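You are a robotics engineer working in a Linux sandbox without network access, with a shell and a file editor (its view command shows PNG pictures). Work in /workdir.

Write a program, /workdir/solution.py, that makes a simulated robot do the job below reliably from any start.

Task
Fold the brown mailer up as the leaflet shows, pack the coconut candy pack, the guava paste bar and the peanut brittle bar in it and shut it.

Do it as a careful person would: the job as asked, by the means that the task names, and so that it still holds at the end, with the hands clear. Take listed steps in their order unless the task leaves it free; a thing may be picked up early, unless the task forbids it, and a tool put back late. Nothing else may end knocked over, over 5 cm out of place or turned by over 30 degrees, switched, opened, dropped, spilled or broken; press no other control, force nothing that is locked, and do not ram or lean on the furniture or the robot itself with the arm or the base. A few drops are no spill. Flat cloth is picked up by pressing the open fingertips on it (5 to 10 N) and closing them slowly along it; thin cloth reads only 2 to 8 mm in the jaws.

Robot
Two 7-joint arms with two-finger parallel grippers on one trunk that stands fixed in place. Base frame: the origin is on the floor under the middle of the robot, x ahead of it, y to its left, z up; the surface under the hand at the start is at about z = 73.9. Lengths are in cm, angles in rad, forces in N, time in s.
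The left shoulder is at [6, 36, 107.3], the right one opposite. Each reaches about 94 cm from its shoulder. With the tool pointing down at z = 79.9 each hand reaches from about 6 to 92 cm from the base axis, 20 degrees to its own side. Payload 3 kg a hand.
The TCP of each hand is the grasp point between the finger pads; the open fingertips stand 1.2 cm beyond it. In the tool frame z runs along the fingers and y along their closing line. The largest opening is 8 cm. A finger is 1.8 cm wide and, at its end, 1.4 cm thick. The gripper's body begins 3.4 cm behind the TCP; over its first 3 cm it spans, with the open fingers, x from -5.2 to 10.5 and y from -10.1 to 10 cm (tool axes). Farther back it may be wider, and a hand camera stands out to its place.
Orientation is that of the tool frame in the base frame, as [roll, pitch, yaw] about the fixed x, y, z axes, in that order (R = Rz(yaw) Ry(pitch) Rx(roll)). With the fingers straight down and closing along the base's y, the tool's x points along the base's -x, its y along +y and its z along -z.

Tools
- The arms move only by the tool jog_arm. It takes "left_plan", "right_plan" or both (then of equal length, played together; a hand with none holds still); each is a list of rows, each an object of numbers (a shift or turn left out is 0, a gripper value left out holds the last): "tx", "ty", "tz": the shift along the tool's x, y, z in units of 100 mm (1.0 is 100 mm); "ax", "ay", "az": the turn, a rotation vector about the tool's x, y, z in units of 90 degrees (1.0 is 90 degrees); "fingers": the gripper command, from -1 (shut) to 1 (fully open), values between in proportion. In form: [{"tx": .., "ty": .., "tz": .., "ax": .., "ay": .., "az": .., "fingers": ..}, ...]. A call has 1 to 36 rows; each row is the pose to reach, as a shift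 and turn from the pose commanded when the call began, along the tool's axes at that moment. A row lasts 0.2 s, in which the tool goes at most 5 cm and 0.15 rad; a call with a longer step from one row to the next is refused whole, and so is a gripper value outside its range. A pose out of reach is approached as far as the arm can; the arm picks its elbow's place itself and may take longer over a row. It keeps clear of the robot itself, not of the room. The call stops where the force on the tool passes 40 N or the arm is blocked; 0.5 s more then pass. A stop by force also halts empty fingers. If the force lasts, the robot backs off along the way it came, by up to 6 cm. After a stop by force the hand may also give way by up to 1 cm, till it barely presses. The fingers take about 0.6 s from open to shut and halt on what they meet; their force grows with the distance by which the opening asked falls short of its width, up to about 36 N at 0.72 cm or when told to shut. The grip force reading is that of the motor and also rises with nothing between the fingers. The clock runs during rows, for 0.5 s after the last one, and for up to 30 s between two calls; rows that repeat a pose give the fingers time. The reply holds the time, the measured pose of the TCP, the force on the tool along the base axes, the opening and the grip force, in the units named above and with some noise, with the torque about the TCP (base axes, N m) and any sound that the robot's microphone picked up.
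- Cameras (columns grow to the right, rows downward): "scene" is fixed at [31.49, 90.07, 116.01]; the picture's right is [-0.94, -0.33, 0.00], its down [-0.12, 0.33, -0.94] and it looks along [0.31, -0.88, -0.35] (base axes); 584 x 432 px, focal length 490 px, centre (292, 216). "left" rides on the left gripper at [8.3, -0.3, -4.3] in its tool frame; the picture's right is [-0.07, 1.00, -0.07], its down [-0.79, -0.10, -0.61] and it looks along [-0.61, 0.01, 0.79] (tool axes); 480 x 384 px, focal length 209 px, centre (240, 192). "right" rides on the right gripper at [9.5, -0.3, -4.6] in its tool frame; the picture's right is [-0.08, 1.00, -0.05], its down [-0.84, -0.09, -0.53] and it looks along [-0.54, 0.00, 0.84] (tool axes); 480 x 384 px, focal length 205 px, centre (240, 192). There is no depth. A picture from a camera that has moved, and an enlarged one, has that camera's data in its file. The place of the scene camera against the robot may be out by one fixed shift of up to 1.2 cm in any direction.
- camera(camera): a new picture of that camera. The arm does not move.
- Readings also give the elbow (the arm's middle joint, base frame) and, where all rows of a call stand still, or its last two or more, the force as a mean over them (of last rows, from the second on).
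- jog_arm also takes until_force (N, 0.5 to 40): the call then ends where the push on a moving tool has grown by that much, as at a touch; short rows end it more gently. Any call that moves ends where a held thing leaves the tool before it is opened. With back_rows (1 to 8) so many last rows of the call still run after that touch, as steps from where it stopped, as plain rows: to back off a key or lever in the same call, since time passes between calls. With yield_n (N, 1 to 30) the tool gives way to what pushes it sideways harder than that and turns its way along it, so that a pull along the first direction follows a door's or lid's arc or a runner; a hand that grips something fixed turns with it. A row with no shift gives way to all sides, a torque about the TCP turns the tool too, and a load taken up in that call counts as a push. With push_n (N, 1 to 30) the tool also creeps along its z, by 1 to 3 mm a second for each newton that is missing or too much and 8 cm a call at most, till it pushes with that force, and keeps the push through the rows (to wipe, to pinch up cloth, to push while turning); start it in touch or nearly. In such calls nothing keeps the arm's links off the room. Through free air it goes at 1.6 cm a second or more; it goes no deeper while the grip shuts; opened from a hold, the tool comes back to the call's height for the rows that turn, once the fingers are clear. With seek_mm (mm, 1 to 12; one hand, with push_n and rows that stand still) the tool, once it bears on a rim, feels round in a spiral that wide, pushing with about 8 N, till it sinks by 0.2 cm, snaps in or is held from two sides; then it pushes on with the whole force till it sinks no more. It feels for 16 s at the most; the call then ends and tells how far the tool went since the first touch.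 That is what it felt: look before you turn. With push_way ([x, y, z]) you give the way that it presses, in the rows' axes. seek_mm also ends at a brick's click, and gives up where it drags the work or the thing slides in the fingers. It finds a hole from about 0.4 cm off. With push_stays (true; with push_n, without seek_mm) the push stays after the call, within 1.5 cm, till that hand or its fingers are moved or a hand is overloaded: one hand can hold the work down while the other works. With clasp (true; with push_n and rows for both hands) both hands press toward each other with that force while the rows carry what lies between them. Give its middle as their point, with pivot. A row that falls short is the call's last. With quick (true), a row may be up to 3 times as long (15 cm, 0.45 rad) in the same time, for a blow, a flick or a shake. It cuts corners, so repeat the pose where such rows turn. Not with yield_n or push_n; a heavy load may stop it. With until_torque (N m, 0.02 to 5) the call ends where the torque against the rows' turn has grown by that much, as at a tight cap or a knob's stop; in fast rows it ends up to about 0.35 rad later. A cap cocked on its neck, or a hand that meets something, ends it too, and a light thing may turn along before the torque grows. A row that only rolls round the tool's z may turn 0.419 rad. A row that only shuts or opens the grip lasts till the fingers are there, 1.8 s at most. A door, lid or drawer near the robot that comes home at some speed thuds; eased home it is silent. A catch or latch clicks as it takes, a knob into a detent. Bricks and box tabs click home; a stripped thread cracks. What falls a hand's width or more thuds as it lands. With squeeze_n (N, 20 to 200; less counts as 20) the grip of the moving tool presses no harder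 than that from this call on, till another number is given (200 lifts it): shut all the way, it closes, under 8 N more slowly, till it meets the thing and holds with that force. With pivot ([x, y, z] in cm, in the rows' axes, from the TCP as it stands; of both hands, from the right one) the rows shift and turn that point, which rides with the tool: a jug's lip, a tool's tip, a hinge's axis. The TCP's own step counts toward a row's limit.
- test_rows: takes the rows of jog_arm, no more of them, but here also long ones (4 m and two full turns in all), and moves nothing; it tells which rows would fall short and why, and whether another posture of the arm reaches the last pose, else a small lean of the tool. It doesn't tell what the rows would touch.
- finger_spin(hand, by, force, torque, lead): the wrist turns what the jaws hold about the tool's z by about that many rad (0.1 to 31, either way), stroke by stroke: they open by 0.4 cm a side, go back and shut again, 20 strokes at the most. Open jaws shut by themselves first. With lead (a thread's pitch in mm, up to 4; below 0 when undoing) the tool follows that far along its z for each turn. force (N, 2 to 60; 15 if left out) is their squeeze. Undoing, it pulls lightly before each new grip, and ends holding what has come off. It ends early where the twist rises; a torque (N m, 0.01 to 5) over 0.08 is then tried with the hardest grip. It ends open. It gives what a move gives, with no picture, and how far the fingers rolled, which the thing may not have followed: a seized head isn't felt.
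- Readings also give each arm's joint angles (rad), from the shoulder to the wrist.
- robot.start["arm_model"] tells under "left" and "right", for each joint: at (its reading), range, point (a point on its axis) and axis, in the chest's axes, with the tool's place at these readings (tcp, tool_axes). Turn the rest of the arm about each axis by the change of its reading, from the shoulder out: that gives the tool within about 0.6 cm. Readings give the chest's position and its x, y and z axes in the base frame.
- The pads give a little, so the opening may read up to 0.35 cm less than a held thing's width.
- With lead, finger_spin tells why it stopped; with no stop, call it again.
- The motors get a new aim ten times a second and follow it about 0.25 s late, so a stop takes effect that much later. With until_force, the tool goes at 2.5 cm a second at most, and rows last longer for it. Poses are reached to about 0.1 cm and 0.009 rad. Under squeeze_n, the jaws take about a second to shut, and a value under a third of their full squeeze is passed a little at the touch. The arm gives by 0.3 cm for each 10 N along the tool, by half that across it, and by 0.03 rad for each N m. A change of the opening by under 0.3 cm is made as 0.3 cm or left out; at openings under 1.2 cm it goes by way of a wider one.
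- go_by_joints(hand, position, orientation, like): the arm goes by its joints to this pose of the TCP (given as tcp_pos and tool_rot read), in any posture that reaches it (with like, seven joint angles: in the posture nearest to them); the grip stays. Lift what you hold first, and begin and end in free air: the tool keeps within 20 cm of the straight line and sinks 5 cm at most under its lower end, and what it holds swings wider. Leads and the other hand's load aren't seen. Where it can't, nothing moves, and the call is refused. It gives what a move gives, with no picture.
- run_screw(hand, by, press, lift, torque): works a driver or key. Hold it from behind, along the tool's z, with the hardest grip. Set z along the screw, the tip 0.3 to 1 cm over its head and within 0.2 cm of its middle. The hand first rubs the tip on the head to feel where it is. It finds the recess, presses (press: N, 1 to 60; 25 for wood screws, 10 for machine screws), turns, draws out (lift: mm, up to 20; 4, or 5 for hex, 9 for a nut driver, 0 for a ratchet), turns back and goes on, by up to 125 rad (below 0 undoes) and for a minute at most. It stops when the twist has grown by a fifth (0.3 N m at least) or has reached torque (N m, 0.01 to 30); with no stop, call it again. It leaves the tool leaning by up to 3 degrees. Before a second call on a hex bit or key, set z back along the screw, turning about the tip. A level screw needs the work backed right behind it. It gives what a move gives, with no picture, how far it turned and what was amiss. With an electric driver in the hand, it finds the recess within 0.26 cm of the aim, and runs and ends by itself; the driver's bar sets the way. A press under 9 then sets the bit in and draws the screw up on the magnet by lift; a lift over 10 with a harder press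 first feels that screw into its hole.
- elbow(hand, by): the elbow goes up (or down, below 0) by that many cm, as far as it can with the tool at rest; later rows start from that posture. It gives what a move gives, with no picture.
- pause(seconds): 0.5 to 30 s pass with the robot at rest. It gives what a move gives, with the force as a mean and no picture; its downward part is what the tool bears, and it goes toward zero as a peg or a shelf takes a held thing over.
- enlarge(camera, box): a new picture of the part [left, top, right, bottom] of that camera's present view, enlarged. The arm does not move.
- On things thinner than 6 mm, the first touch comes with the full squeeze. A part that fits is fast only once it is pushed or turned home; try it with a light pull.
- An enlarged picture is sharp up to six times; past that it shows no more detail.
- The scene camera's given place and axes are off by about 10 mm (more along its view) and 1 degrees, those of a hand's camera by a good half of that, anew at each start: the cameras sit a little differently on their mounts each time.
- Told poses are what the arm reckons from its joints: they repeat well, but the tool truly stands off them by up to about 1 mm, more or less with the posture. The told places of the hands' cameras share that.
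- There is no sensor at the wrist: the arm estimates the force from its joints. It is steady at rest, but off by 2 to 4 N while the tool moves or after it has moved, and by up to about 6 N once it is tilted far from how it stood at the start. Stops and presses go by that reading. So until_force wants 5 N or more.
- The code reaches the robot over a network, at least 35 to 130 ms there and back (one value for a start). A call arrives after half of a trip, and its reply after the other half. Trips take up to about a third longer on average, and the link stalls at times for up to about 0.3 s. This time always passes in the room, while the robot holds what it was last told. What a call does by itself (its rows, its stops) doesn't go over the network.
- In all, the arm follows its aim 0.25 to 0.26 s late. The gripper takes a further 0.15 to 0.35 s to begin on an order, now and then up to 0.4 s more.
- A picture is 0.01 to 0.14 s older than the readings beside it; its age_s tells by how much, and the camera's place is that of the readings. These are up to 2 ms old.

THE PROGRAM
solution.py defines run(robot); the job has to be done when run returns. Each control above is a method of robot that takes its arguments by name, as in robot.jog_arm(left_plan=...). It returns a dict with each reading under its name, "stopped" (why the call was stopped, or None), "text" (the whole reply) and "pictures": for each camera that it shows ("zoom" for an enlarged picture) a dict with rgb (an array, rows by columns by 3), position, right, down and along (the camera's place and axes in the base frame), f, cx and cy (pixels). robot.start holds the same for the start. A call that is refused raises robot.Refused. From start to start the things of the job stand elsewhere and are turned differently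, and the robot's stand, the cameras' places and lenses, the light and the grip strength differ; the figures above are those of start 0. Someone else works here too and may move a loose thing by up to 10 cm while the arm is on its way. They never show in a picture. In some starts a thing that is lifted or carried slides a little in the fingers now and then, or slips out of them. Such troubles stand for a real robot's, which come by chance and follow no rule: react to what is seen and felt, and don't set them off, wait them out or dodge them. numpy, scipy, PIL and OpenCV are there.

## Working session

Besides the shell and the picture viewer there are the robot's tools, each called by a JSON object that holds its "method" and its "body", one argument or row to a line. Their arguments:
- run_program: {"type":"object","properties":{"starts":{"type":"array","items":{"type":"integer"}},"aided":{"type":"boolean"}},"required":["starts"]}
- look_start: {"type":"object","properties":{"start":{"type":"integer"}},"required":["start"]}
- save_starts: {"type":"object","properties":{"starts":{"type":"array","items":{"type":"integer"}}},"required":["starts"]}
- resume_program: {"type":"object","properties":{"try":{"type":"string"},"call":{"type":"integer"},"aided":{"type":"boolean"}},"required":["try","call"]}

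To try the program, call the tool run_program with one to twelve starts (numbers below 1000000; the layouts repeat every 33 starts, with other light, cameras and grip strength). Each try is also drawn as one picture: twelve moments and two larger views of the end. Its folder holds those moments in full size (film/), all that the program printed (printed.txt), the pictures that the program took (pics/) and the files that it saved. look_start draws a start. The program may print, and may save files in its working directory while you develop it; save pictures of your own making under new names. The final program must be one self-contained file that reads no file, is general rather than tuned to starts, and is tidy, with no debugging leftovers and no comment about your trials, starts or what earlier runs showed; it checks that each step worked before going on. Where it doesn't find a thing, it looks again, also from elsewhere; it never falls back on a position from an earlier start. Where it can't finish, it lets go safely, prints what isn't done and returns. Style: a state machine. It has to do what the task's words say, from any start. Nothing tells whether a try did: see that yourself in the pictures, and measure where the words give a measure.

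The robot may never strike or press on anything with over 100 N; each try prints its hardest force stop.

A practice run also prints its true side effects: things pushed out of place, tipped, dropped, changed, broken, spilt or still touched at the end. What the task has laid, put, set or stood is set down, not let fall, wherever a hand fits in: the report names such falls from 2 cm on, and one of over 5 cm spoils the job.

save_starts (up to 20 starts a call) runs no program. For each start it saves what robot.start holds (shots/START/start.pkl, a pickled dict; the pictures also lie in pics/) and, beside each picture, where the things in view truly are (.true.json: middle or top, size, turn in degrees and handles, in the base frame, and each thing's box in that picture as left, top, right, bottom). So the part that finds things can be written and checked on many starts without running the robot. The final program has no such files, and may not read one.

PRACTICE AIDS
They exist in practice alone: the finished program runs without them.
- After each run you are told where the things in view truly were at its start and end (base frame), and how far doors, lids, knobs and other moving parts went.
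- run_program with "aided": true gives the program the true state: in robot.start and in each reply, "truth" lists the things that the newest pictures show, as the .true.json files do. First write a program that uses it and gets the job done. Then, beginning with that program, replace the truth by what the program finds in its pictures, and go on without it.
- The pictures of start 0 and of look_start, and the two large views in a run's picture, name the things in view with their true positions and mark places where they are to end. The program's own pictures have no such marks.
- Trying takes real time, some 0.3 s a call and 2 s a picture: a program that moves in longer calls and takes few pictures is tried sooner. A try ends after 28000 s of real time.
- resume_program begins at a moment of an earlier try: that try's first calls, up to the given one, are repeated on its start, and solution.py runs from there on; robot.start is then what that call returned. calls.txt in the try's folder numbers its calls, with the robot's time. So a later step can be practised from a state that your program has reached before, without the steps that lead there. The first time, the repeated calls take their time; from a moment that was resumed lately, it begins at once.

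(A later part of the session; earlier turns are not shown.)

{"method": "run_program", "body": {
  "starts": [137,138,143,146,148,150,152,142,134,161,155,158]
}}

```text
start 137: the program ran to its end; ended at 826 s after 406 calls; force stops 0; side effects: none; picture: runs/131_start137/film.png
truly, at the start (base frame, cm): brown mailer middle [40.9, -10.6, 75.1], turned -113.0 degrees; coconut candy pack middle [55.7, -37.6, 75.7]; brown mailer inside top [41.3, -10.8, 75.2], turned -113.0 degrees; guava paste bar middle [51.2, -50.9, 75.7], turned -14.0 degrees; peanut brittle bar middle [48.5, 28.0, 75.7], turned 22.0 degrees; brown mailer right inner wall middle [32.4, -30.6, 75.1], turned to 0.0 degrees (shut 90.0, open 0.0); brown mailer right back ear middle [44.8, -25.3, 75.1], turned to 0.0 degrees (shut 90.0, open 0.0); brown mailer right wall top middle [34.0, -26.9, 75.1], turned to 0.0 degrees (shut 90.0, open 0.0); brown mailer left front ear middle [37.1, 4.0, 75.1], turned to -0.0 degrees (shut 90.0, open 0.0); brown mailer right lid wing middle [53.5, -28.5, 75.1], turned to 0.0 degrees (shut 90.0, open 0.0); brown mailer left outer wall middle [46.3, 1.9, 75.1], turned to -0.0 degrees (shut 90.0, open 0.0); brown mailer left wall top middle [47.9, 5.6, 75.1], turned to 0.0 degrees (shut 90.0, open 0.0); brown mailer left inner wall middle [49.4, 9.3, 75.1], turned to 0.0 degrees (shut 90.0, open 0.0); brown mailer right outer wall middle [35.6, -23.2, 75.1], turned to -0.0 degrees (shut 90.0, open 0.0); brown mailer front wall middle [32.3, -7.0, 75.1], turned to -0.0 degrees (shut 90.0, open 0.0); brown mailer left back ear middle [54.2, -3.2, 75.1], turned to 0.0 degrees (shut 90.0, open 0.0)
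truly, at the end (base frame, cm): brown mailer right wall top middle [39.5, -19.8, 82.6], turned to 88.3 degrees (shut 90.0, open 0.0); brown mailer left wall top middle [37.1, -0.9, 82.6], turned to 89.4 degrees (shut 90.0, open 0.0); brown mailer left lid wing middle [37.4, -2.0, 79.6], turned to 96.0 degrees (shut 90.0, open 0.0); brown mailer right inner wall middle [39.4, -19.4, 78.9], turned to 91.2 degrees (shut 90.0, open 0.0); brown mailer left outer wall middle [37.0, -0.6, 78.8], turned to 89.6 degrees (shut 90.0, open 0.0); brown mailer left inner wall middle [37.1, -1.3, 78.9], turned to 90.0 degrees (shut 90.0, open 0.0); brown mailer lid middle [38.3, -10.4, 82.4], turned to 90.6 degrees (shut 90.0, open 0.0); brown mailer tuck flap middle [32.9, -11.0, 78.9], turned to 89.1 degrees (shut 90.0, open 0.0); brown mailer front wall middle [32.6, -11.1, 78.8], turned to 89.3 degrees (shut 90.0, open 0.0); brown mailer back wall middle [43.8, -9.7, 78.8], turned to 91.0 degrees (shut 90.0, open 0.0)
truly, parts that move: brown mailer right inner wall turns from 90 (shut) to 0 (open) degrees: 0 at the start, 0 to 110.5 on the way, 91.2 at the end; brown mailer right back ear turns from 90 (shut) to 0 (open) degrees: 0 at the start, -70.6 to 152 on the way, 89.5 at the end; brown mailer right wall top turns from 90 (shut) to 0 (open) degrees: 0 at the start, -0.2 to 90.2 on the way, 88.3 at the end; brown mailer left front ear turns from 90 (shut) to 0 (open) degrees: -0 at the start, -0 to 148.2 on the way, 89.5 at the end; brown mailer right lid wing turns from 90 (shut) to 0 (open) degrees: 0 at the start, 0 to 164.9 on the way, 96.6 at the end; brown mailer left outer wall turns from 90 (shut) to 0 (open) degrees: -0 at the start, -1.5 to 90.4 on the way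, 89.6 at the end; brown mailer left wall top turns from 90 (shut) to 0 (open) degrees: 0 at the start, 0 to 99.4 on the way, 89.4 at the end; brown mailer left inner wall turns from 90 (shut) to 0 (open) degrees: 0 at the start, 0 to 99 on the way, 90 at the end
The mailer is packed and shut.

start 138: the program ran to its end; ended at 823 s after 403 calls; force stops 1, the hardest at 40 N; side effects: none; picture: runs/131_start138/film.png
truly, at the start (base frame, cm): brown mailer middle [41.4, -2.8, 74.3], turned -110.0 degrees; coconut candy pack middle [46.5, 42.3, 75.0]; brown mailer inside top [41.8, -3.0, 74.5], turned -110.0 degrees; guava paste bar middle [44.9, -30.5, 75.0], turned -99.0 degrees; peanut brittle bar middle [66.4, -28.1, 75.0], turned 175.0 degrees; leaflet middle [80.6, 20.7, 87.4], turned -89.0 degrees; brown mailer right lid wing middle [54.8, -20.0, 74.3], turned to 0.0 degrees (shut 90.0, open 0.0); brown mailer left inner wall middle [48.9, 17.5, 74.3], turned to 0.0 degrees (shut 90.0, open 0.0); brown mailer left back ear middle [54.2, 5.3, 74.3], turned to 0.0 degrees (shut 90.0, open 0.0); brown mailer left lid wing middle [62.8, 1.5, 74.3], turned to 0.0 degrees (shut 90.0, open 0.0); brown mailer left wall top middle [47.5, 13.8, 74.3], turned to 0.0 degrees (shut 90.0, open 0.0); brown mailer right back ear middle [45.9, -17.3, 74.3], turned to 0.0 degrees (shut 90.0, open 0.0); brown mailer left outer wall middle [46.1, 9.9, 74.3], turned to -0.0 degrees (shut 90.0, open 0.0); brown mailer lid middle [58.9, -9.3, 74.3], turned to -0.0 degrees (shut 90.0, open 0.0); brown mailer tuck flap middle [67.2, -12.3, 74.3], turned to -0.0 degrees (shut 90.0, open 0.0); brown mailer right inner wall middle [33.9, -23.2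, 74.3], turned to 0.0 degrees (shut 90.0, open 0.0)
truly, at the end (base frame, cm): brown mailer right wall top middle [44.1, -11.0, 81.8], turned to 88.7 degrees (shut 90.0, open 0.0); brown mailer left wall top middle [43.9, 8.0, 81.8], turned to 89.5 degrees (shut 90.0, open 0.0); brown mailer left lid wing middle [44.1, 6.9, 78.9], turned to 97.0 degrees (shut 90.0, open 0.0); brown mailer right inner wall middle [44.1, -10.6, 78.1], turned to 90.7 degrees (shut 90.0, open 0.0); brown mailer left outer wall middle [43.9, 8.4, 78.1], turned to 89.6 degrees (shut 90.0, open 0.0); brown mailer left inner wall middle [43.9, 7.7, 78.1], turned to 90.0 degrees (shut 90.0, open 0.0); brown mailer lid middle [44.0, -1.5, 81.7], turned to 90.7 degrees (shut 90.0, open 0.0); brown mailer tuck flap middle [38.6, -1.5, 78.1], turned to 89.0 degrees (shut 90.0, open 0.0); brown mailer front wall middle [38.3, -1.5, 78.0], turned to 89.3 degrees (shut 90.0, open 0.0); brown mailer back wall middle [49.6, -1.4, 78.1], turned to 91.0 degrees (shut 90.0, open 0.0)
truly, parts that move: brown mailer right lid wing turns from 90 (shut) to 0 (open) degrees: 0 at the start, 0 to 163.6 on the way, 95.7 at the end; brown mailer left inner wall turns from 90 (shut) to 0 (open) degrees: 0 at the start, 0 to 101 on the way, 90 at the end; brown mailer left back ear turns from 90 (shut) to 0 (open) degrees: 0 at the start, -69.8 to 157.3 on the way, 89.5 at the end; brown mailer left lid wing turns from 90 (shut) to 0 (open) degrees: 0 at the start, 0 to 165.1 on the way, 97 at the end; brown mailer left wall top turns from 90 (shut) to 0 (open) degrees: 0 at the start, 0 to 99.5 on the way, 89.5 at the end; brown mailer right back ear turns from 90 (shut) to 0 (open) degrees: 0 at the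 start, -69.8 to 152.9 on the way, 89.5 at the end; brown mailer left outer wall turns from 90 (shut) to 0 (open) degrees: -0 at the start, -1.6 to 90.3 on the way, 89.6 at the end; brown mailer lid turns from 90 (shut) to 0 (open) degrees: -0 at the start, -84.8 to 90.7 on the way, 90.7 at the end
The mailer is packed and shut.

start 143: the program ran to its end; ended at 860 s after 423 calls; force stops 0; side effects: none; picture: runs/131_start143/film.png
truly, at the start (base frame, cm): brown mailer middle [43.4, 2.5, 74.2], turned -116.0 degrees; coconut candy pack middle [63.5, -41.3, 74.9]; brown mailer inside top [43.8, 2.4, 74.4], turned -116.0 degrees; guava paste bar middle [41.8, 30.6, 74.9], turned -33.0 degrees; peanut brittle bar middle [59.2, -31.0, 74.9], turned 159.0 degrees; brown mailer left wall top middle [51.2, 18.4, 74.2], turned to 0.0 degrees (shut 90.0, open 0.0); brown mailer left inner wall middle [53.0, 22.0, 74.2], turned to 0.0 degrees (shut 90.0, open 0.0); brown mailer left back ear middle [57.0, 9.3, 74.2], turned to 0.0 degrees (shut 90.0, open 0.0); brown mailer left outer wall middle [49.4, 14.7, 74.2], turned to -0.0 degrees (shut 90.0, open 0.0); brown mailer left lid wing middle [65.1, 4.7, 74.2], turned to 0.0 degrees (shut 90.0, open 0.0); brown mailer right lid wing middle [55.0, -16.0, 74.2], turned to 0.0 degrees (shut 90.0, open 0.0); brown mailer left front ear middle [40.4, 17.4, 74.2], turned to -0.0 degrees (shut 90.0, open 0.0); brown mailer right back ear middle [46.4, -12.3, 74.2], turned to 0.0 degrees (shut 90.0, open 0.0); brown mailer back wall middle [51.9, -1.6, 74.2], turned to -0.0 degrees (shut 90.0, open 0.0); leaflet middle [73.6, 40.0, 87.3], turned -95.0 degrees; brown mailer right inner wall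 middle [33.8, -17.0, 74.2], turned to 0.0 degrees (shut 90.0, open 0.0)
truly, at the end (base frame, cm): brown mailer right wall top middle [38.5, -11.6, 81.7], turned to 88.3 degrees (shut 90.0, open 0.0); brown mailer left wall top middle [38.7, 7.5, 81.7], turned to 89.5 degrees (shut 90.0, open 0.0); brown mailer left lid wing middle [38.8, 6.3, 78.9], turned to 97.4 degrees (shut 90.0, open 0.0); brown mailer right inner wall middle [38.5, -11.2, 78.1], turned to 91.1 degrees (shut 90.0, open 0.0); brown mailer left outer wall middle [38.7, 7.8, 78.0], turned to 89.6 degrees (shut 90.0, open 0.0); brown mailer left inner wall middle [38.7, 7.1, 78.0], turned to 90.0 degrees (shut 90.0, open 0.0); brown mailer lid middle [38.6, -2.0, 81.7], turned to 89.6 degrees (shut 90.0, open 0.0); brown mailer tuck flap middle [33.2, -2.0, 78.2], turned to 90.1 degrees (shut 90.0, open 0.0); brown mailer front wall middle [32.9, -2.0, 78.0], turned to 89.3 degrees (shut 90.0, open 0.0); brown mailer back wall middle [44.2, -2.1, 78.0], turned to 91.0 degrees (shut 90.0, open 0.0)
truly, parts that move: brown mailer left wall top turns from 90 (shut) to 0 (open) degrees: 0 at the start, 0 to 99.5 on the way, 89.5 at the end; brown mailer left inner wall turns from 90 (shut) to 0 (open) degrees: 0 at the start, 0 to 99.1 on the way, 90 at the end; brown mailer left back ear turns from 90 (shut) to 0 (open) degrees: 0 at the start, -70.2 to 154.7 on the way, 89.5 at the end; brown mailer left outer wall turns from 90 (shut) to 0 (open) degrees: -0 at the start, -1.5 to 90.3 on the way, 89.6 at the end; brown mailer left lid wing turns from 90 (shut) to 0 (open) degrees: 0 at the start, 0 to 165.9 on the way, 97.4 at the end; brown mailer right lid wing turns from 90 (shut) to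 0 (open) degrees: 0 at the start, 0 to 165.3 on the way, 96.8 at the end; brown mailer left front ear turns from 90 (shut) to 0 (open) degrees: -0 at the start, -0 to 150.7 on the way, 89.5 at the end; brown mailer right back ear turns from 90 (shut) to 0 (open) degrees: 0 at the start, -70.2 to 152.6 on the way, 89.5 at the end
pack_sweet: stopped in row 5 (right hand): the held thing left the tool; the commanded pose is now the measured one
The mailer is packed and shut.

start 146: the program ran to its end; ended at 870 s after 395 calls; force stops 0; side effects: none; picture: runs/131_start146/film.png
truly, at the start (base frame, cm): brown mailer middle [57.0, -20.9, 73.4], turned -26.0 degrees; coconut candy pack middle [46.6, -54.4, 74.1]; brown mailer inside top [57.2, -20.5, 73.5], turned -26.0 degrees; guava paste bar middle [30.6, 34.8, 74.1], turned -108.0 degrees; peanut brittle bar middle [58.1, -44.5, 74.1], turned -99.0 degrees; brown mailer left inner wall middle [37.5, -11.5, 73.4], turned to 0.0 degrees (shut 90.0, open 0.0); brown mailer left wall top middle [41.1, -13.3, 73.4], turned to 0.0 degrees (shut 90.0, open 0.0); brown mailer left back ear middle [50.2, -7.4, 73.4], turned to 0.0 degrees (shut 90.0, open 0.0); brown mailer left outer wall middle [44.8, -15.0, 73.4], turned to -0.0 degrees (shut 90.0, open 0.0); brown mailer left lid wing middle [54.7, 0.8, 73.4], turned to 0.0 degrees (shut 90.0, open 0.0); brown mailer front wall middle [53.0, -29.4, 73.4], turned to 0.0 degrees (shut 90.0, open 0.0); brown mailer right front ear middle [63.9, -34.5, 73.4], turned to -0.0 degrees (shut 90.0, open 0.0); brown mailer left front ear middle [42.2, -24.1, 73.4], turned to -0.0 degrees (shut 90.0, open 0.0); brown mailer back wall middle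 [61.1, -12.4, 73.4], turned to -0.0 degrees (shut 90.0, open 0.0); brown mailer lid middle [65.1, -4.1, 73.4], turned to -0.0 degrees (shut 90.0, open 0.0); brown mailer right outer wall middle [69.3, -26.8, 73.4], turned to -0.0 degrees (shut 90.0, open 0.0)
truly, at the end (base frame, cm): brown mailer left wall top middle [38.4, 7.2, 80.9], turned to 88.7 degrees (shut 90.0, open 0.0); brown mailer left lid wing middle [38.8, 6.1, 77.9], turned to 96.1 degrees (shut 90.0, open 0.0); brown mailer left outer wall middle [38.3, 7.5, 77.2], turned to 89.6 degrees (shut 90.0, open 0.0); brown mailer left inner wall middle [38.4, 6.8, 77.2], turned to 90.7 degrees (shut 90.0, open 0.0); brown mailer lid middle [40.3, -2.2, 80.7], turned to 90.8 degrees (shut 90.0, open 0.0); brown mailer tuck flap middle [34.9, -3.2, 77.1], turned to 88.8 degrees (shut 90.0, open 0.0); brown mailer front wall middle [34.6, -3.3, 77.1], turned to 89.3 degrees (shut 90.0, open 0.0); brown mailer back wall middle [45.7, -1.1, 77.2], turned to 91.0 degrees (shut 90.0, open 0.0); brown mailer right wall top middle [42.1, -11.5, 80.9], turned to 88.6 degrees (shut 90.0, open 0.0); brown mailer right lid wing middle [42.0, -10.3, 77.9], turned to 97.0 degrees (shut 90.0, open 0.0); brown mailer right inner wall middle [42.0, -11.1, 77.2], turned to 90.8 degrees (shut 90.0, open 0.0); brown mailer right outer wall middle [42.2, -11.8, 77.2], turned to 89.6 degrees (shut 90.0, open 0.0)
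truly, parts that move: brown mailer left inner wall turns from 90 (shut) to 0 (open) degrees: 0 at the start, 0 to 108.9 on the way, 90.7 at the end; brown mailer left wall top turns from 90 (shut) to 0 (open) degrees: 0 at the start, 0 to 99.6 on the way, 88.7 at the end; brown mailer left back ear turns from 90 (shut) to 0 (open) degrees: 0 at the start, -70.8 to 153.2 on the way, 89.5 at the end; brown mailer left outer wall turns from 90 (shut) to 0 (open) degrees: -0 at the start, -1.6 to 90.3 on the way, 89.6 at the end; brown mailer left lid wing turns from 90 (shut) to 0 (open) degrees: 0 at the start, 0 to 164.1 on the way, 96.1 at the end; brown mailer front wall turns from 90 (shut) to 0 (open) degrees: 0 at the start, -42.9 to 90.6 on the way, 89.3 at the end; brown mailer right front ear turns from 90 (shut) to 0 (open) degrees: -0 at the start, -0 to 150.1 on the way, 89.5 at the end; brown mailer left front ear turns from 90 (shut) to 0 (open) degrees: -0 at the start, -0 to 150 on the way, 89.5 at the end
The mailer is packed and shut.

start 148: the program ran to its end; ended at 819 s after 403 calls; force stops 0; side effects: none; picture: runs/131_start148/film.png
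truly, at the start (base frame, cm): brown mailer middle [39.9, -0.6, 73.4], turned -60.0 degrees; coconut candy pack middle [73.7, -25.8, 74.1]; brown mailer inside top [40.3, -0.4, 73.5], turned -60.0 degrees; guava paste bar middle [56.8, -39.5, 74.1], turned 118.0 degrees; peanut brittle bar middle [33.5, 26.7, 74.1], turned 0.0 degrees; brown mailer right inner wall middle [50.8, -19.4, 73.4], turned to 0.0 degrees (shut 90.0, open 0.0); brown mailer right wall top middle [48.8, -15.9, 73.4], turned to 0.0 degrees (shut 90.0, open 0.0); brown mailer tuck flap middle [63.8, 13.1, 73.4], turned to -0.0 degrees (shut 90.0, open 0.0); brown mailer lid middle [56.1, 8.7, 73.4], turned to -0.0 degrees (shut 90.0, open 0.0); brown mailer right outer wall middle [46.7, -12.4, 73.4], turned to -0.0 degrees (shut 90.0, open 0.0); brown mailer left lid wing middle [50.3, 18.6, 73.4], turned to 0.0 degrees (shut 90.0, open 0.0); brown mailer right back ear middle [54.0, -6.4, 73.4], turned to 0.0 degrees (shut 90.0, open 0.0); brown mailer right front ear middle [37.9, -15.7, 73.4], turned to -0.0 degrees (shut 90.0, open 0.0); brown mailer back wall middle [48.1, 4.1, 73.4], turned to -0.0 degrees (shut 90.0, open 0.0); brown mailer right lid wing middle [61.8, -1.3, 73.4], turned to 0.0 degrees (shut 90.0, open 0.0); brown mailer left back ear middle [41.9, 14.4, 73.4], turned to 0.0 degrees (shut 90.0, open 0.0)
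truly, at the end (base frame, cm): brown mailer right wall top middle [37.6, -11.7, 80.9], turned to 88.9 degrees (shut 90.0, open 0.0); brown mailer left wall top middle [37.6, 7.4, 80.9], turned to 88.3 degrees (shut 90.0, open 0.0); brown mailer right inner wall middle [37.6, -11.3, 77.2], turned to 90.6 degrees (shut 90.0, open 0.0); brown mailer left lid wing middle [37.8, 6.2, 77.9], turned to 96.3 degrees (shut 90.0, open 0.0); brown mailer left outer wall middle [37.6, 7.7, 77.2], turned to 89.6 degrees (shut 90.0, open 0.0); brown mailer left inner wall middle [37.6, 7.0, 77.2], turned to 91.2 degrees (shut 90.0, open 0.0); brown mailer lid middle [37.6, -2.1, 80.7], turned to 91.4 degrees (shut 90.0, open 0.0); brown mailer front wall middle [31.9, -2.2, 77.1], turned to 89.3 degrees (shut 90.0, open 0.0); brown mailer tuck flap middle [32.2, -2.2, 77.0], turned to 88.3 degrees (shut 90.0, open 0.0); brown mailer back wall middle [43.1, -2.1, 77.2], turned to 91.0 degrees (shut 90.0, open 0.0)
truly, parts that move: brown mailer right inner wall turns from 90 (shut) to 0 (open) degrees: 0 at the start, 0 to 100.4 on the way, 90.6 at the end; brown mailer right wall top turns from 90 (shut) to 0 (open) degrees: 0 at the start, -0.2 to 90 on the way, 88.9 at the end; brown mailer tuck flap turns from 90 (shut) to 0 (open) degrees: -0 at the start, -0.5 to 114.3 on the way, 88.3 at the end; brown mailer lid turns from 90 (shut) to 0 (open) degrees: -0 at the start, -85.1 to 91.4 on the way, 91.4 at the end; brown mailer right outer wall turns from 90 (shut) to 0 (open) degrees: -0 at the start, -0.1 to 90.3 on the way, 89.6 at the end; brown mailer left lid wing turns from 90 (shut) to 0 (open) degrees: 0 at the start, 0 to 164.4 on the way, 96.3 at the end; brown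 mailer right back ear turns from 90 (shut) to 0 (open) degrees: 0 at the start, -70.2 to 151.9 on the way, 89.5 at the end; brown mailer right front ear turns from 90 (shut) to 0 (open) degrees: -0 at the start, -0 to 148.3 on the way, 89.5 at the end
The mailer is packed and shut.

start 150: the program ran to its end; ended at 850 s after 412 calls; force stops 0; side effects: none; picture: runs/131_start150/film.png
truly, at the start (base frame, cm): brown mailer middle [52.1, -16.3, 74.6], turned 5.0 degrees; coconut candy pack middle [62.3, -42.6, 75.3]; brown mailer inside top [52.0, -15.9, 74.7], turned 5.0 degrees; guava paste bar middle [36.8, 29.2, 75.2], turned -102.0 degrees; peanut brittle bar middle [45.7, -46.9, 75.3], turned 146.0 degrees; brown mailer right lid wing middle [61.9, 3.3, 74.6], turned to 0.0 degrees (shut 90.0, open 0.0); brown mailer right back ear middle [63.2, -6.0, 74.6], turned to 0.0 degrees (shut 90.0, open 0.0); brown mailer lid middle [50.4, 2.3, 74.6], turned to -0.0 degrees (shut 90.0, open 0.0); brown mailer back wall middle [51.2, -6.9, 74.6], turned to -0.0 degrees (shut 90.0, open 0.0); brown mailer right outer wall middle [65.6, -15.0, 74.6], turned to -0.0 degrees (shut 90.0, open 0.0); brown mailer tuck flap middle [49.6, 11.2, 74.6], turned to -0.0 degrees (shut 90.0, open 0.0); brown mailer right wall top middle [69.7, -14.7, 74.6], turned to 0.0 degrees (shut 90.0, open 0.0); brown mailer right inner wall middle [73.7, -14.3, 74.6], turned to 0.0 degrees (shut 90.0, open 0.0); brown mailer left front ear middle [40.9, -26.5, 74.6], turned to -0.0 degrees (shut 90.0, open 0.0); brown mailer front wall middle [52.9, -25.6, 74.6], turned to 0.0 degrees (shut 90.0, open 0.0); brown mailer left lid wing middle [39.0,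 1.2, 74.6], turned to 0.0 degrees (shut 90.0, open 0.0)
truly, at the end (base frame, cm): brown mailer right wall top middle [43.0, -12.2, 82.1], turned to 88.7 degrees (shut 90.0, open 0.0); brown mailer left wall top middle [43.3, 6.9, 82.1], turned to 90.2 degrees (shut 90.0, open 0.0); brown mailer left lid wing middle [43.4, 5.8, 79.1], turned to 95.9 degrees (shut 90.0, open 0.0); brown mailer right inner wall middle [43.0, -11.8, 78.4], turned to 90.7 degrees (shut 90.0, open 0.0); brown mailer left outer wall middle [43.3, 7.2, 78.3], turned to 89.6 degrees (shut 90.0, open 0.0); brown mailer left inner wall middle [43.3, 6.5, 78.4], turned to 89.3 degrees (shut 90.0, open 0.0); brown mailer lid middle [43.2, -2.6, 81.9], turned to 90.4 degrees (shut 90.0, open 0.0); brown mailer tuck flap middle [37.7, -2.5, 78.4], turned to 89.3 degrees (shut 90.0, open 0.0); brown mailer front wall middle [37.4, -2.5, 78.3], turned to 89.3 degrees (shut 90.0, open 0.0); brown mailer back wall middle [48.7, -2.7, 78.3], turned to 91.0 degrees (shut 90.0, open 0.0)
truly, parts that move: brown mailer right lid wing turns from 90 (shut) to 0 (open) degrees: 0 at the start, 0 to 164.6 on the way, 96.5 at the end; brown mailer right back ear turns from 90 (shut) to 0 (open) degrees: 0 at the start, -68.9 to 153.2 on the way, 89.6 at the end; brown mailer lid turns from 90 (shut) to 0 (open) degrees: -0 at the start, -85.5 to 90.4 on the way, 90.4 at the end; brown mailer back wall turns from 90 (shut) to 0 (open) degrees: -0 at the start, -0 to 159.6 on the way, 91 at the end; brown mailer right outer wall turns from 90 (shut) to 0 (open) degrees: -0 at the start, -0.5 to 90.4 on the way, 89.6 at the end; brown mailer tuck flap turns from 90 (shut) to 0 (open) degrees: -0 at the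 start, -0.4 to 114.3 on the way, 89.3 at the end; brown mailer right wall top turns from 90 (shut) to 0 (open) degrees: 0 at the start, -0.2 to 89.7 on the way, 88.7 at the end; brown mailer right inner wall turns from 90 (shut) to 0 (open) degrees: 0 at the start, 0 to 100.5 on the way, 90.7 at the end
The mailer is packed and shut.

start 152: the program ran to its end; ended at 852 s after 405 calls; force stops 0; side effects: none; picture: runs/131_start152/film.png
truly, at the start (base frame, cm): brown mailer middle [35.0, -21.0, 73.3], turned -123.0 degrees; coconut candy pack middle [49.5, 17.2, 73.9]; brown mailer inside top [35.3, -21.2, 73.4], turned -123.0 degrees; guava paste bar middle [23.7, -63.7, 74.0], turned -35.0 degrees; peanut brittle bar middle [49.5, -49.2, 73.9], turned 168.0 degrees; brown mailer left wall top middle [44.7, -6.2, 73.3], turned to 0.0 degrees (shut 90.0, open 0.0); brown mailer left inner wall middle [46.9, -2.9, 73.3], turned to 0.0 degrees (shut 90.0, open 0.0); brown mailer left outer wall middle [42.5, -9.6, 73.3], turned to -0.0 degrees (shut 90.0, open 0.0); brown mailer left back ear middle [49.3, -16.0, 73.3], turned to 0.0 degrees (shut 90.0, open 0.0); brown mailer left front ear middle [33.9, -5.9, 73.3], turned to -0.0 degrees (shut 90.0, open 0.0); brown mailer right lid wing middle [44.2, -40.8, 73.3], turned to 0.0 degrees (shut 90.0, open 0.0); brown mailer left lid wing middle [56.8, -21.6, 73.3], turned to 0.0 degrees (shut 90.0, open 0.0); brown mailer right back ear middle [36.1, -36.1, 73.3], turned to 0.0 degrees (shut 90.0, open 0.0); brown mailer back wall middle [42.9, -26.2, 73.3], turned to -0.0 degrees (shut 90.0, open 0.0); brown mailer lid middle [50.6, -31.2, 73.3], turned to -0.0 degrees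 (shut 90.0, open 0.0); brown mailer front wall middle [27.2, -15.9, 73.3], turned to -0.0 degrees (shut 90.0, open 0.0)
truly, at the end (base frame, cm): brown mailer right wall top middle [41.9, -11.3, 80.8], turned to 88.2 degrees (shut 90.0, open 0.0); brown mailer left wall top middle [42.0, 7.7, 80.8], turned to 89.5 degrees (shut 90.0, open 0.0); brown mailer right inner wall middle [41.9, -11.0, 77.1], turned to 91.2 degrees (shut 90.0, open 0.0); brown mailer left lid wing middle [42.1, 6.7, 77.9], turned to 94.7 degrees (shut 90.0, open 0.0); brown mailer lid middle [42.0, -1.8, 80.7], turned to 89.8 degrees (shut 90.0, open 0.0); brown mailer left outer wall middle [42.0, 8.0, 77.1], turned to 89.6 degrees (shut 90.0, open 0.0); brown mailer left inner wall middle [42.0, 7.3, 77.1], turned to 89.9 degrees (shut 90.0, open 0.0); brown mailer tuck flap middle [36.6, -1.8, 77.2], turned to 89.9 degrees (shut 90.0, open 0.0); brown mailer front wall middle [36.3, -1.8, 77.0], turned to 89.3 degrees (shut 90.0, open 0.0); brown mailer back wall middle [47.5, -1.8, 77.0], turned to 91.0 degrees (shut 90.0, open 0.0)
truly, parts that move: brown mailer left wall top turns from 90 (shut) to 0 (open) degrees: 0 at the start, 0 to 99.6 on the way, 89.5 at the end; brown mailer left inner wall turns from 90 (shut) to 0 (open) degrees: 0 at the start, 0 to 99.1 on the way, 89.9 at the end; brown mailer left outer wall turns from 90 (shut) to 0 (open) degrees: -0 at the start, -1.4 to 90.3 on the way, 89.6 at the end; brown mailer left back ear turns from 90 (shut) to 0 (open) degrees: 0 at the start, -69 to 152.7 on the way, 89.5 at the end; brown mailer left front ear turns from 90 (shut) to 0 (open) degrees: -0 at the start, -0 to 149 on the way, 89.5 at the end; brown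 mailer right lid wing turns from 90 (shut) to 0 (open) degrees: 0 at the start, 0 to 165.5 on the way, 97.2 at the end; brown mailer left lid wing turns from 90 (shut) to 0 (open) degrees: 0 at the start, 0 to 162.3 on the way, 94.7 at the end; brown mailer right back ear turns from 90 (shut) to 0 (open) degrees: 0 at the start, -69 to 153.2 on the way, 89.5 at the end
The mailer is packed and shut.

start 142: the program ran to its end; ended at 820 s after 399 calls; force stops 0; side effects: none; picture: runs/131_start142/film.png
truly, at the start (base frame, cm): brown mailer middle [54.1, 15.5, 75.1], turned -104.0 degrees; coconut candy pack middle [50.1, -36.5, 75.8]; brown mailer inside top [54.5, 15.4, 75.2], turned -104.0 degrees; guava paste bar middle [29.1, 56.6, 75.7], turned -137.0 degrees; peanut brittle bar middle [52.4, -14.5, 75.7], turned 43.0 degrees; brown mailer left wall top middle [58.5, 32.7, 75.1], turned to 0.0 degrees (shut 90.0, open 0.0); brown mailer left inner wall middle [59.5, 36.6, 75.1], turned to 0.0 degrees (shut 90.0, open 0.0); brown mailer left outer wall middle [57.5, 28.7, 75.1], turned to -0.0 degrees (shut 90.0, open 0.0); brown mailer left front ear middle [48.1, 29.5, 75.1], turned to -0.0 degrees (shut 90.0, open 0.0); brown mailer left back ear middle [66.1, 24.9, 75.1], turned to 0.0 degrees (shut 90.0, open 0.0); leaflet middle [72.6, 54.5, 88.2], turned -73.0 degrees; brown mailer right inner wall middle [48.7, -5.5, 75.1], turned to 0.0 degrees (shut 90.0, open 0.0); brown mailer right wall top middle [49.7, -1.6, 75.1], turned to 0.0 degrees (shut 90.0, open 0.0); brown mailer right back ear middle [60.1, 1.6, 75.1], turned to 0.0 degrees (shut 90.0, open 0.0); brown mailer right outer wall middle [50.7, 2.4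, 75.1], turned to -0.0 degrees (shut 90.0, open 0.0); brown mailer front wall middle [45.0, 17.9, 75.1], turned to 0.0 degrees (shut 90.0, open 0.0)
truly, at the end (base frame, cm): brown mailer right wall top middle [45.9, -11.5, 82.6], turned to 88.1 degrees (shut 90.0, open 0.0); brown mailer left wall top middle [46.0, 7.5, 82.6], turned to 89.2 degrees (shut 90.0, open 0.0); brown mailer right outer wall middle [45.9, -11.8, 78.8], turned to 89.6 degrees (shut 90.0, open 0.0); brown mailer left lid wing middle [46.2, 6.4, 79.6], turned to 95.6 degrees (shut 90.0, open 0.0); brown mailer right inner wall middle [45.9, -11.1, 78.9], turned to 91.4 degrees (shut 90.0, open 0.0); brown mailer left outer wall middle [46.0, 7.9, 78.8], turned to 89.6 degrees (shut 90.0, open 0.0); brown mailer left inner wall middle [46.0, 7.2, 78.9], turned to 90.3 degrees (shut 90.0, open 0.0); brown mailer lid middle [46.0, -2.0, 82.3], turned to 91.4 degrees (shut 90.0, open 0.0); brown mailer front wall middle [40.3, -1.9, 78.8], turned to 89.3 degrees (shut 90.0, open 0.0); brown mailer back wall middle [51.5, -2.0, 78.8], turned to 91.0 degrees (shut 90.0, open 0.0)
truly, parts that move: brown mailer left wall top turns from 90 (shut) to 0 (open) degrees: 0 at the start, 0 to 99.6 on the way, 89.2 at the end; brown mailer left inner wall turns from 90 (shut) to 0 (open) degrees: 0 at the start, 0 to 100.6 on the way, 90.3 at the end; brown mailer left outer wall turns from 90 (shut) to 0 (open) degrees: -0 at the start, -1.7 to 90.3 on the way, 89.6 at the end; brown mailer left front ear turns from 90 (shut) to 0 (open) degrees: -0 at the start, -0 to 150.5 on the way, 89.5 at the end; brown mailer left back ear turns from 90 (shut) to 0 (open) degrees: 0 at the start, -70.8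 to 153.1 on the way, 89.5 at the end; brown mailer right inner wall turns from 90 (shut) to 0 (open) degrees: 0 at the start, 0 to 110.7 on the way, 91.4 at the end; brown mailer right wall top turns from 90 (shut) to 0 (open) degrees: 0 at the start, -0.2 to 89.5 on the way, 88.1 at the end; brown mailer right back ear turns from 90 (shut) to 0 (open) degrees: 0 at the start, -70.8 to 152.6 on the way, 89.5 at the end
The mailer is packed and shut.

start 134: the program ran to its end; ended at 846 s after 408 calls; force stops 0; side effects: none; picture: runs/131_start134/film.png
truly, at the start (base frame, cm): brown mailer middle [53.7, 5.8, 74.1], turned -59.0 degrees; coconut candy pack middle [78.4, -11.2, 74.8]; brown mailer inside top [54.1, 6.0, 74.2], turned -59.0 degrees; guava paste bar middle [39.3, 49.9, 74.8], turned 11.0 degrees; peanut brittle bar middle [62.1, -26.4, 74.8], turned -173.0 degrees; brown mailer right front ear middle [52.1, -9.2, 74.1], turned to -0.0 degrees (shut 90.0, open 0.0); brown mailer right outer wall middle [60.8, -5.8, 74.1], turned to -0.0 degrees (shut 90.0, open 0.0); brown mailer right wall top middle [62.9, -9.3, 74.1], turned to 0.0 degrees (shut 90.0, open 0.0); brown mailer right inner wall middle [65.0, -12.7, 74.1], turned to 0.0 degrees (shut 90.0, open 0.0); brown mailer front wall middle [45.7, 1.0, 74.1], turned to -0.0 degrees (shut 90.0, open 0.0); brown mailer left lid wing middle [63.7, 25.3, 74.1], turned to 0.0 degrees (shut 90.0, open 0.0); brown mailer right back ear middle [67.9, 0.4, 74.1], turned to 0.0 degrees (shut 90.0, open 0.0); brown mailer left back ear middle [55.4, 20.9, 74.1], turned to 0.0 degrees (shut 90.0, open 0.0); brown mailer left wall top middle [44.6, 21.0, 74.1], turned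 to 0.0 degrees (shut 90.0, open 0.0); brown mailer left inner wall middle [42.5, 24.4, 74.1], turned to 0.0 degrees (shut 90.0, open 0.0); brown mailer left outer wall middle [46.7, 17.5, 74.1], turned to -0.0 degrees (shut 90.0, open 0.0)
truly, at the end (base frame, cm): brown mailer right wall top middle [43.6, -15.5, 81.6], turned to 90.9 degrees (shut 90.0, open 0.0); brown mailer left wall top middle [43.3, 3.5, 81.6], turned to 88.2 degrees (shut 90.0, open 0.0); brown mailer right outer wall middle [43.6, -15.9, 77.8], turned to 89.6 degrees (shut 90.0, open 0.0); brown mailer left lid wing middle [43.5, 2.3, 78.6], turned to 97.2 degrees (shut 90.0, open 0.0); brown mailer right inner wall middle [43.6, -15.1, 77.9], turned to 88.5 degrees (shut 90.0, open 0.0); brown mailer left outer wall middle [43.3, 3.8, 77.8], turned to 89.6 degrees (shut 90.0, open 0.0); brown mailer left inner wall middle [43.3, 3.1, 77.9], turned to 91.2 degrees (shut 90.0, open 0.0); brown mailer lid middle [43.5, -6.0, 81.3], turned to 91.4 degrees (shut 90.0, open 0.0); brown mailer front wall middle [37.7, -6.1, 77.8], turned to 89.3 degrees (shut 90.0, open 0.0); brown mailer back wall middle [49.0, -5.9, 77.8], turned to 91.0 degrees (shut 90.0, open 0.0)
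truly, parts that move: brown mailer right front ear turns from 90 (shut) to 0 (open) degrees: -0 at the start, -0 to 148.4 on the way, 89.5 at the end; brown mailer right outer wall turns from 90 (shut) to 0 (open) degrees: -0 at the start, -1.4 to 90.3 on the way, 89.6 at the end; brown mailer right wall top turns from 90 (shut) to 0 (open) degrees: 0 at the start, 0 to 99.6 on the way, 90.9 at the end; brown mailer right inner wall turns from 90 (shut) to 0 (open) degrees: 0 at the start, 0 to 98.7 on the way, 88.5 at the end; brown mailer front wall turns from 90 (shut) to 0 (open) degrees: -0 at the start, -43 to 90.3 on the way, 89.3 at the end; brown mailer left lid wing turns from 90 (shut) to 0 (open) degrees: 0 at the start, 0 to 165.8 on the way, 97.2 at the end; brown mailer right back ear turns from 90 (shut) to 0 (open) degrees: 0 at the start, -70.1 to 154.5 on the way, 89.5 at the end; brown mailer left back ear turns from 90 (shut) to 0 (open) degrees: 0 at the start, -70.1 to 153 on the way, 89.5 at the end
The mailer is packed and shut.

start 161: the program ran to its end; ended at 864 s after 416 calls; force stops 0; side effects: none; picture: runs/131_start161/film.png
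truly, at the start (base frame, cm): brown mailer middle [54.1, -3.7, 75.0], turned 22.0 degrees; coconut candy pack middle [51.2, -33.4, 75.7]; brown mailer inside top [54.0, -3.4, 75.1], turned 22.0 degrees; guava paste bar middle [50.8, -43.3, 75.7], turned 84.0 degrees; peanut brittle bar middle [39.0, 43.9, 75.6], turned 153.0 degrees; brown mailer left front ear middle [46.6, -16.9, 75.0], turned to -0.0 degrees (shut 90.0, open 0.0); brown mailer right back ear middle [61.7, 9.4, 75.0], turned to 0.0 degrees (shut 90.0, open 0.0); brown mailer back wall middle [50.5, 5.0, 75.0], turned to -0.0 degrees (shut 90.0, open 0.0); brown mailer right lid wing middle [57.7, 17.8, 75.0], turned to 0.0 degrees (shut 90.0, open 0.0); brown mailer lid middle [47.0, 13.5, 75.0], turned to -0.0 degrees (shut 90.0, open 0.0); brown mailer right outer wall middle [66.7, 1.5, 75.0], turned to -0.0 degrees (shut 90.0, open 0.0); brown mailer front wall middle [57.7, -12.4, 75.0], turned to 0.0 degrees (shut 90.0, open 0.0); brown mailer right wall top middle [70.5, 3.0, 75.0], turned to 0.0 degrees (shut 90.0, open 0.0); brown mailer tuck flap middle [43.6, 21.7, 75.0], turned to -0.0 degrees (shut 90.0, open 0.0); brown mailer left back ear middle [39.5, 0.2, 75.0], turned to 0.0 degrees (shut 90.0, open 0.0); brown mailer left lid wing middle [36.4, 9.1, 75.0], turned to 0.0 degrees (shut 90.0, open 0.0)
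truly, at the end (base frame, cm): brown mailer right wall top middle [46.3, -11.5, 82.5], turned to 88.2 degrees (shut 90.0, open 0.0); brown mailer left wall top middle [46.4, 7.6, 82.5], turned to 89.9 degrees (shut 90.0, open 0.0); brown mailer left lid wing middle [46.6, 6.4, 79.6], turned to 96.3 degrees (shut 90.0, open 0.0); brown mailer right inner wall middle [46.3, -11.1, 78.8], turned to 91.2 degrees (shut 90.0, open 0.0); brown mailer left outer wall middle [46.4, 7.9, 78.8], turned to 89.6 degrees (shut 90.0, open 0.0); brown mailer left inner wall middle [46.4, 7.2, 78.8], turned to 89.5 degrees (shut 90.0, open 0.0); brown mailer lid middle [46.4, -2.0, 82.4], turned to 90.2 degrees (shut 90.0, open 0.0); brown mailer tuck flap middle [41.0, -1.9, 78.8], turned to 89.5 degrees (shut 90.0, open 0.0); brown mailer front wall middle [40.7, -1.9, 78.7], turned to 89.3 degrees (shut 90.0, open 0.0); brown mailer back wall middle [52.0, -2.0, 78.7], turned to 91.0 degrees (shut 90.0, open 0.0)
truly, parts that move: brown mailer left front ear turns from 90 (shut) to 0 (open) degrees: -0 at the start, -0 to 148.9 on the way, 89.5 at the end; brown mailer right back ear turns from 90 (shut) to 0 (open) degrees: 0 at the start, -69.5 to 156.1 on the way, 89.5 at the end; brown mailer back wall turns from 90 (shut) to 0 (open) degrees: -0 at the start, -0 to 159.8 on the way, 91 at the end; brown mailer right lid wing turns from 90 (shut) to 0 (open) degrees: 0 at the start, 0 to 163 on the way, 93.6 at the end; brown mailer lid turns from 90 (shut) to 0 (open) degrees: -0 at the start, -85.4 to 90.2 on the way, 90.2 at the end; brown mailer right outer wall turns from 90 (shut) to 0 (open) degrees: -0 at the start, -0.3 to 90.4 on the way, 89.6 at the end; brown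 mailer front wall turns from 90 (shut) to 0 (open) degrees: 0 at the start, -43.3 to 90.4 on the way, 89.3 at the end; brown mailer right wall top turns from 90 (shut) to 0 (open) degrees: 0 at the start, -0.2 to 89.5 on the way, 88.2 at the end
The mailer is packed and shut.

start 155: the program ran to its end; ended at 814 s after 387 calls; force stops 0; side effects: none; picture: runs/131_start155/film.png
truly, at the start (base frame, cm): brown mailer middle [36.3, -12.8, 73.3], turned -91.0 degrees; coconut candy pack middle [77.0, -32.7, 74.0]; brown mailer inside top [36.7, -12.8, 73.5], turned -91.0 degrees; guava paste bar middle [44.4, 29.1, 74.0], turned -73.0 degrees; peanut brittle bar middle [50.1, -53.5, 73.9], turned -176.0 degrees; brown mailer right inner wall middle [35.7, -34.5, 73.3], turned to 0.0 degrees (shut 90.0, open 0.0); brown mailer right wall top middle [35.8, -30.5, 73.3], turned to 0.0 degrees (shut 90.0, open 0.0); brown mailer right outer wall middle [35.9, -26.4, 73.3], turned to -0.0 degrees (shut 90.0, open 0.0); brown mailer right back ear middle [45.2, -25.0, 73.3], turned to 0.0 degrees (shut 90.0, open 0.0); brown mailer right front ear middle [26.7, -24.6, 73.3], turned to -0.0 degrees (shut 90.0, open 0.0); brown mailer left wall top middle [36.7, 4.9, 73.3], turned to 0.0 degrees (shut 90.0, open 0.0); brown mailer left outer wall middle [36.6, 0.8, 73.3], turned to -0.0 degrees (shut 90.0, open 0.0); brown mailer left inner wall middle [36.8, 8.9, 73.3], turned to 0.0 degrees (shut 90.0, open 0.0); brown mailer left back ear middle [45.8, -1.0, 73.3], turned to 0.0 degrees (shut 90.0, open 0.0); brown mailer right lid wing middle [54.6, -24.7, 73.3], turned to 0.0 degrees (shut 90.0, open 0.0); brown mailer left front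 ear middle [27.3, -0.6, 73.3], turned to -0.0 degrees (shut 90.0, open 0.0)
truly, at the end (base frame, cm): brown mailer right wall top middle [40.2, -11.5, 80.8], turned to 90.8 degrees (shut 90.0, open 0.0); brown mailer left wall top middle [40.1, 7.5, 80.8], turned to 89.5 degrees (shut 90.0, open 0.0); brown mailer left lid wing middle [40.3, 6.4, 77.8], turned to 95.1 degrees (shut 90.0, open 0.0); brown mailer right inner wall middle [40.2, -11.2, 77.1], turned to 88.6 degrees (shut 90.0, open 0.0); brown mailer left outer wall middle [40.1, 7.8, 77.1], turned to 89.6 degrees (shut 90.0, open 0.0); brown mailer left inner wall middle [40.1, 7.1, 77.1], turned to 89.9 degrees (shut 90.0, open 0.0); brown mailer lid middle [40.2, -2.0, 80.6], turned to 90.9 degrees (shut 90.0, open 0.0); brown mailer tuck flap middle [34.8, -2.1, 77.0], turned to 88.8 degrees (shut 90.0, open 0.0); brown mailer front wall middle [34.5, -2.1, 77.0], turned to 89.3 degrees (shut 90.0, open 0.0); brown mailer back wall middle [45.7, -2.0, 77.1], turned to 91.0 degrees (shut 90.0, open 0.0)
truly, parts that move: brown mailer right inner wall turns from 90 (shut) to 0 (open) degrees: 0 at the start, 0 to 99.6 on the way, 88.6 at the end; brown mailer right wall top turns from 90 (shut) to 0 (open) degrees: 0 at the start, -0.2 to 93.3 on the way, 90.8 at the end; brown mailer right outer wall turns from 90 (shut) to 0 (open) degrees: -0 at the start, -0.2 to 90.3 on the way, 89.6 at the end; brown mailer right back ear turns from 90 (shut) to 0 (open) degrees: 0 at the start, -70.8 to 155.5 on the way, 89.5 at the end; brown mailer right front ear turns from 90 (shut) to 0 (open) degrees: -0 at the start, -0 to 150.4 on the way, 89.5 at the end; brown mailer left wall top turns from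 90 (shut) to 0 (open) degrees: 0 at the start, 0 to 99.5 on the way, 89.5 at the end; brown mailer left outer wall turns from 90 (shut) to 0 (open) degrees: -0 at the start, -1.6 to 90.3 on the way, 89.6 at the end; brown mailer left inner wall turns from 90 (shut) to 0 (open) degrees: 0 at the start, 0 to 99.7 on the way, 89.9 at the end
The mailer is packed and shut.

start 158: the program ran to its end; ended at 902 s after 426 calls; force stops 0; side effects: none; picture: runs/131_start158/film.png
truly, at the start (base frame, cm): brown mailer middle [54.3, -10.6, 74.5], turned 126.0 degrees; coconut candy pack middle [46.6, -52.5, 75.2]; brown mailer inside top [54.0, -10.9, 74.7], turned 126.0 degrees; guava paste bar middle [21.7, -60.8, 75.2], turned -123.0 degrees; peanut brittle bar middle [48.5, 18.6, 75.2], turned 136.0 degrees; brown mailer right outer wall middle [46.3, 0.3, 74.5], turned to -0.0 degrees (shut 90.0, open 0.0); brown mailer right wall top middle [43.9, 3.6, 74.5], turned to 0.0 degrees (shut 90.0, open 0.0); brown mailer right back ear middle [39.7, -6.4, 74.5], turned to 0.0 degrees (shut 90.0, open 0.0); brown mailer right front ear middle [54.7, 4.5, 74.5], turned to -0.0 degrees (shut 90.0, open 0.0); brown mailer right inner wall middle [41.5, 6.9, 74.5], turned to 0.0 degrees (shut 90.0, open 0.0); brown mailer back wall middle [46.7, -16.2, 74.5], turned to -0.0 degrees (shut 90.0, open 0.0); brown mailer front wall middle [61.9, -5.1, 74.5], turned to 0.0 degrees (shut 90.0, open 0.0); brown mailer right lid wing middle [32.5, -12.3, 74.5], turned to 0.0 degrees (shut 90.0, open 0.0); brown mailer lid middle [39.2, -21.6, 74.5], turned to -0.0 degrees (shut 90.0, open 0.0); brown mailer left outer wall middle [62.3, -21.6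, 74.5], turned to -0.0 degrees (shut 90.0, open 0.0); brown mailer left back ear middle [53.9, -25.8, 74.5], turned to 0.0 degrees (shut 90.0, open 0.0)
truly, at the end (base frame, cm): brown mailer right wall top middle [45.1, -11.7, 82.0], turned to 88.1 degrees (shut 90.0, open 0.0); brown mailer left wall top middle [45.4, 7.3, 82.0], turned to 88.5 degrees (shut 90.0, open 0.0); brown mailer left lid wing middle [45.6, 6.1, 79.0], turned to 97.3 degrees (shut 90.0, open 0.0); brown mailer right inner wall middle [45.1, -11.3, 78.4], turned to 91.4 degrees (shut 90.0, open 0.0); brown mailer left outer wall middle [45.4, 7.7, 78.3], turned to 89.6 degrees (shut 90.0, open 0.0); brown mailer left inner wall middle [45.4, 6.9, 78.4], turned to 90.9 degrees (shut 90.0, open 0.0); brown mailer lid middle [45.3, -2.2, 81.8], turned to 91.4 degrees (shut 90.0, open 0.0); brown mailer front wall middle [39.6, -2.1, 78.3], turned to 89.3 degrees (shut 90.0, open 0.0); brown mailer tuck flap middle [39.9, -2.1, 78.2], turned to 88.3 degrees (shut 90.0, open 0.0); brown mailer back wall middle [50.9, -2.3, 78.3], turned to 91.0 degrees (shut 90.0, open 0.0)
truly, parts that move: brown mailer right outer wall turns from 90 (shut) to 0 (open) degrees: -0 at the start, -0.2 to 90.3 on the way, 89.6 at the end; brown mailer right wall top turns from 90 (shut) to 0 (open) degrees: 0 at the start, -0.2 to 89.7 on the way, 88.1 at the end; brown mailer right back ear turns from 90 (shut) to 0 (open) degrees: 0 at the start, -70.1 to 152.1 on the way, 89.5 at the end; brown mailer right front ear turns from 90 (shut) to 0 (open) degrees: -0 at the start, -0 to 149.7 on the way, 89.5 at the end; brown mailer right inner wall turns from 90 (shut) to 0 (open) degrees: 0 at the start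, 0 to 110.6 on the way, 91.4 at the end; brown mailer back wall turns from 90 (shut) to 0 (open) degrees: -0 at the start, -0 to 160 on the way, 91 at the end; brown mailer front wall turns from 90 (shut) to 0 (open) degrees: 0 at the start, -42.9 to 90.3 on the way, 89.3 at the end; brown mailer right lid wing turns from 90 (shut) to 0 (open) degrees: 0 at the start, 0 to 163.5 on the way, 95.8 at the end
The mailer is packed and shut.
```

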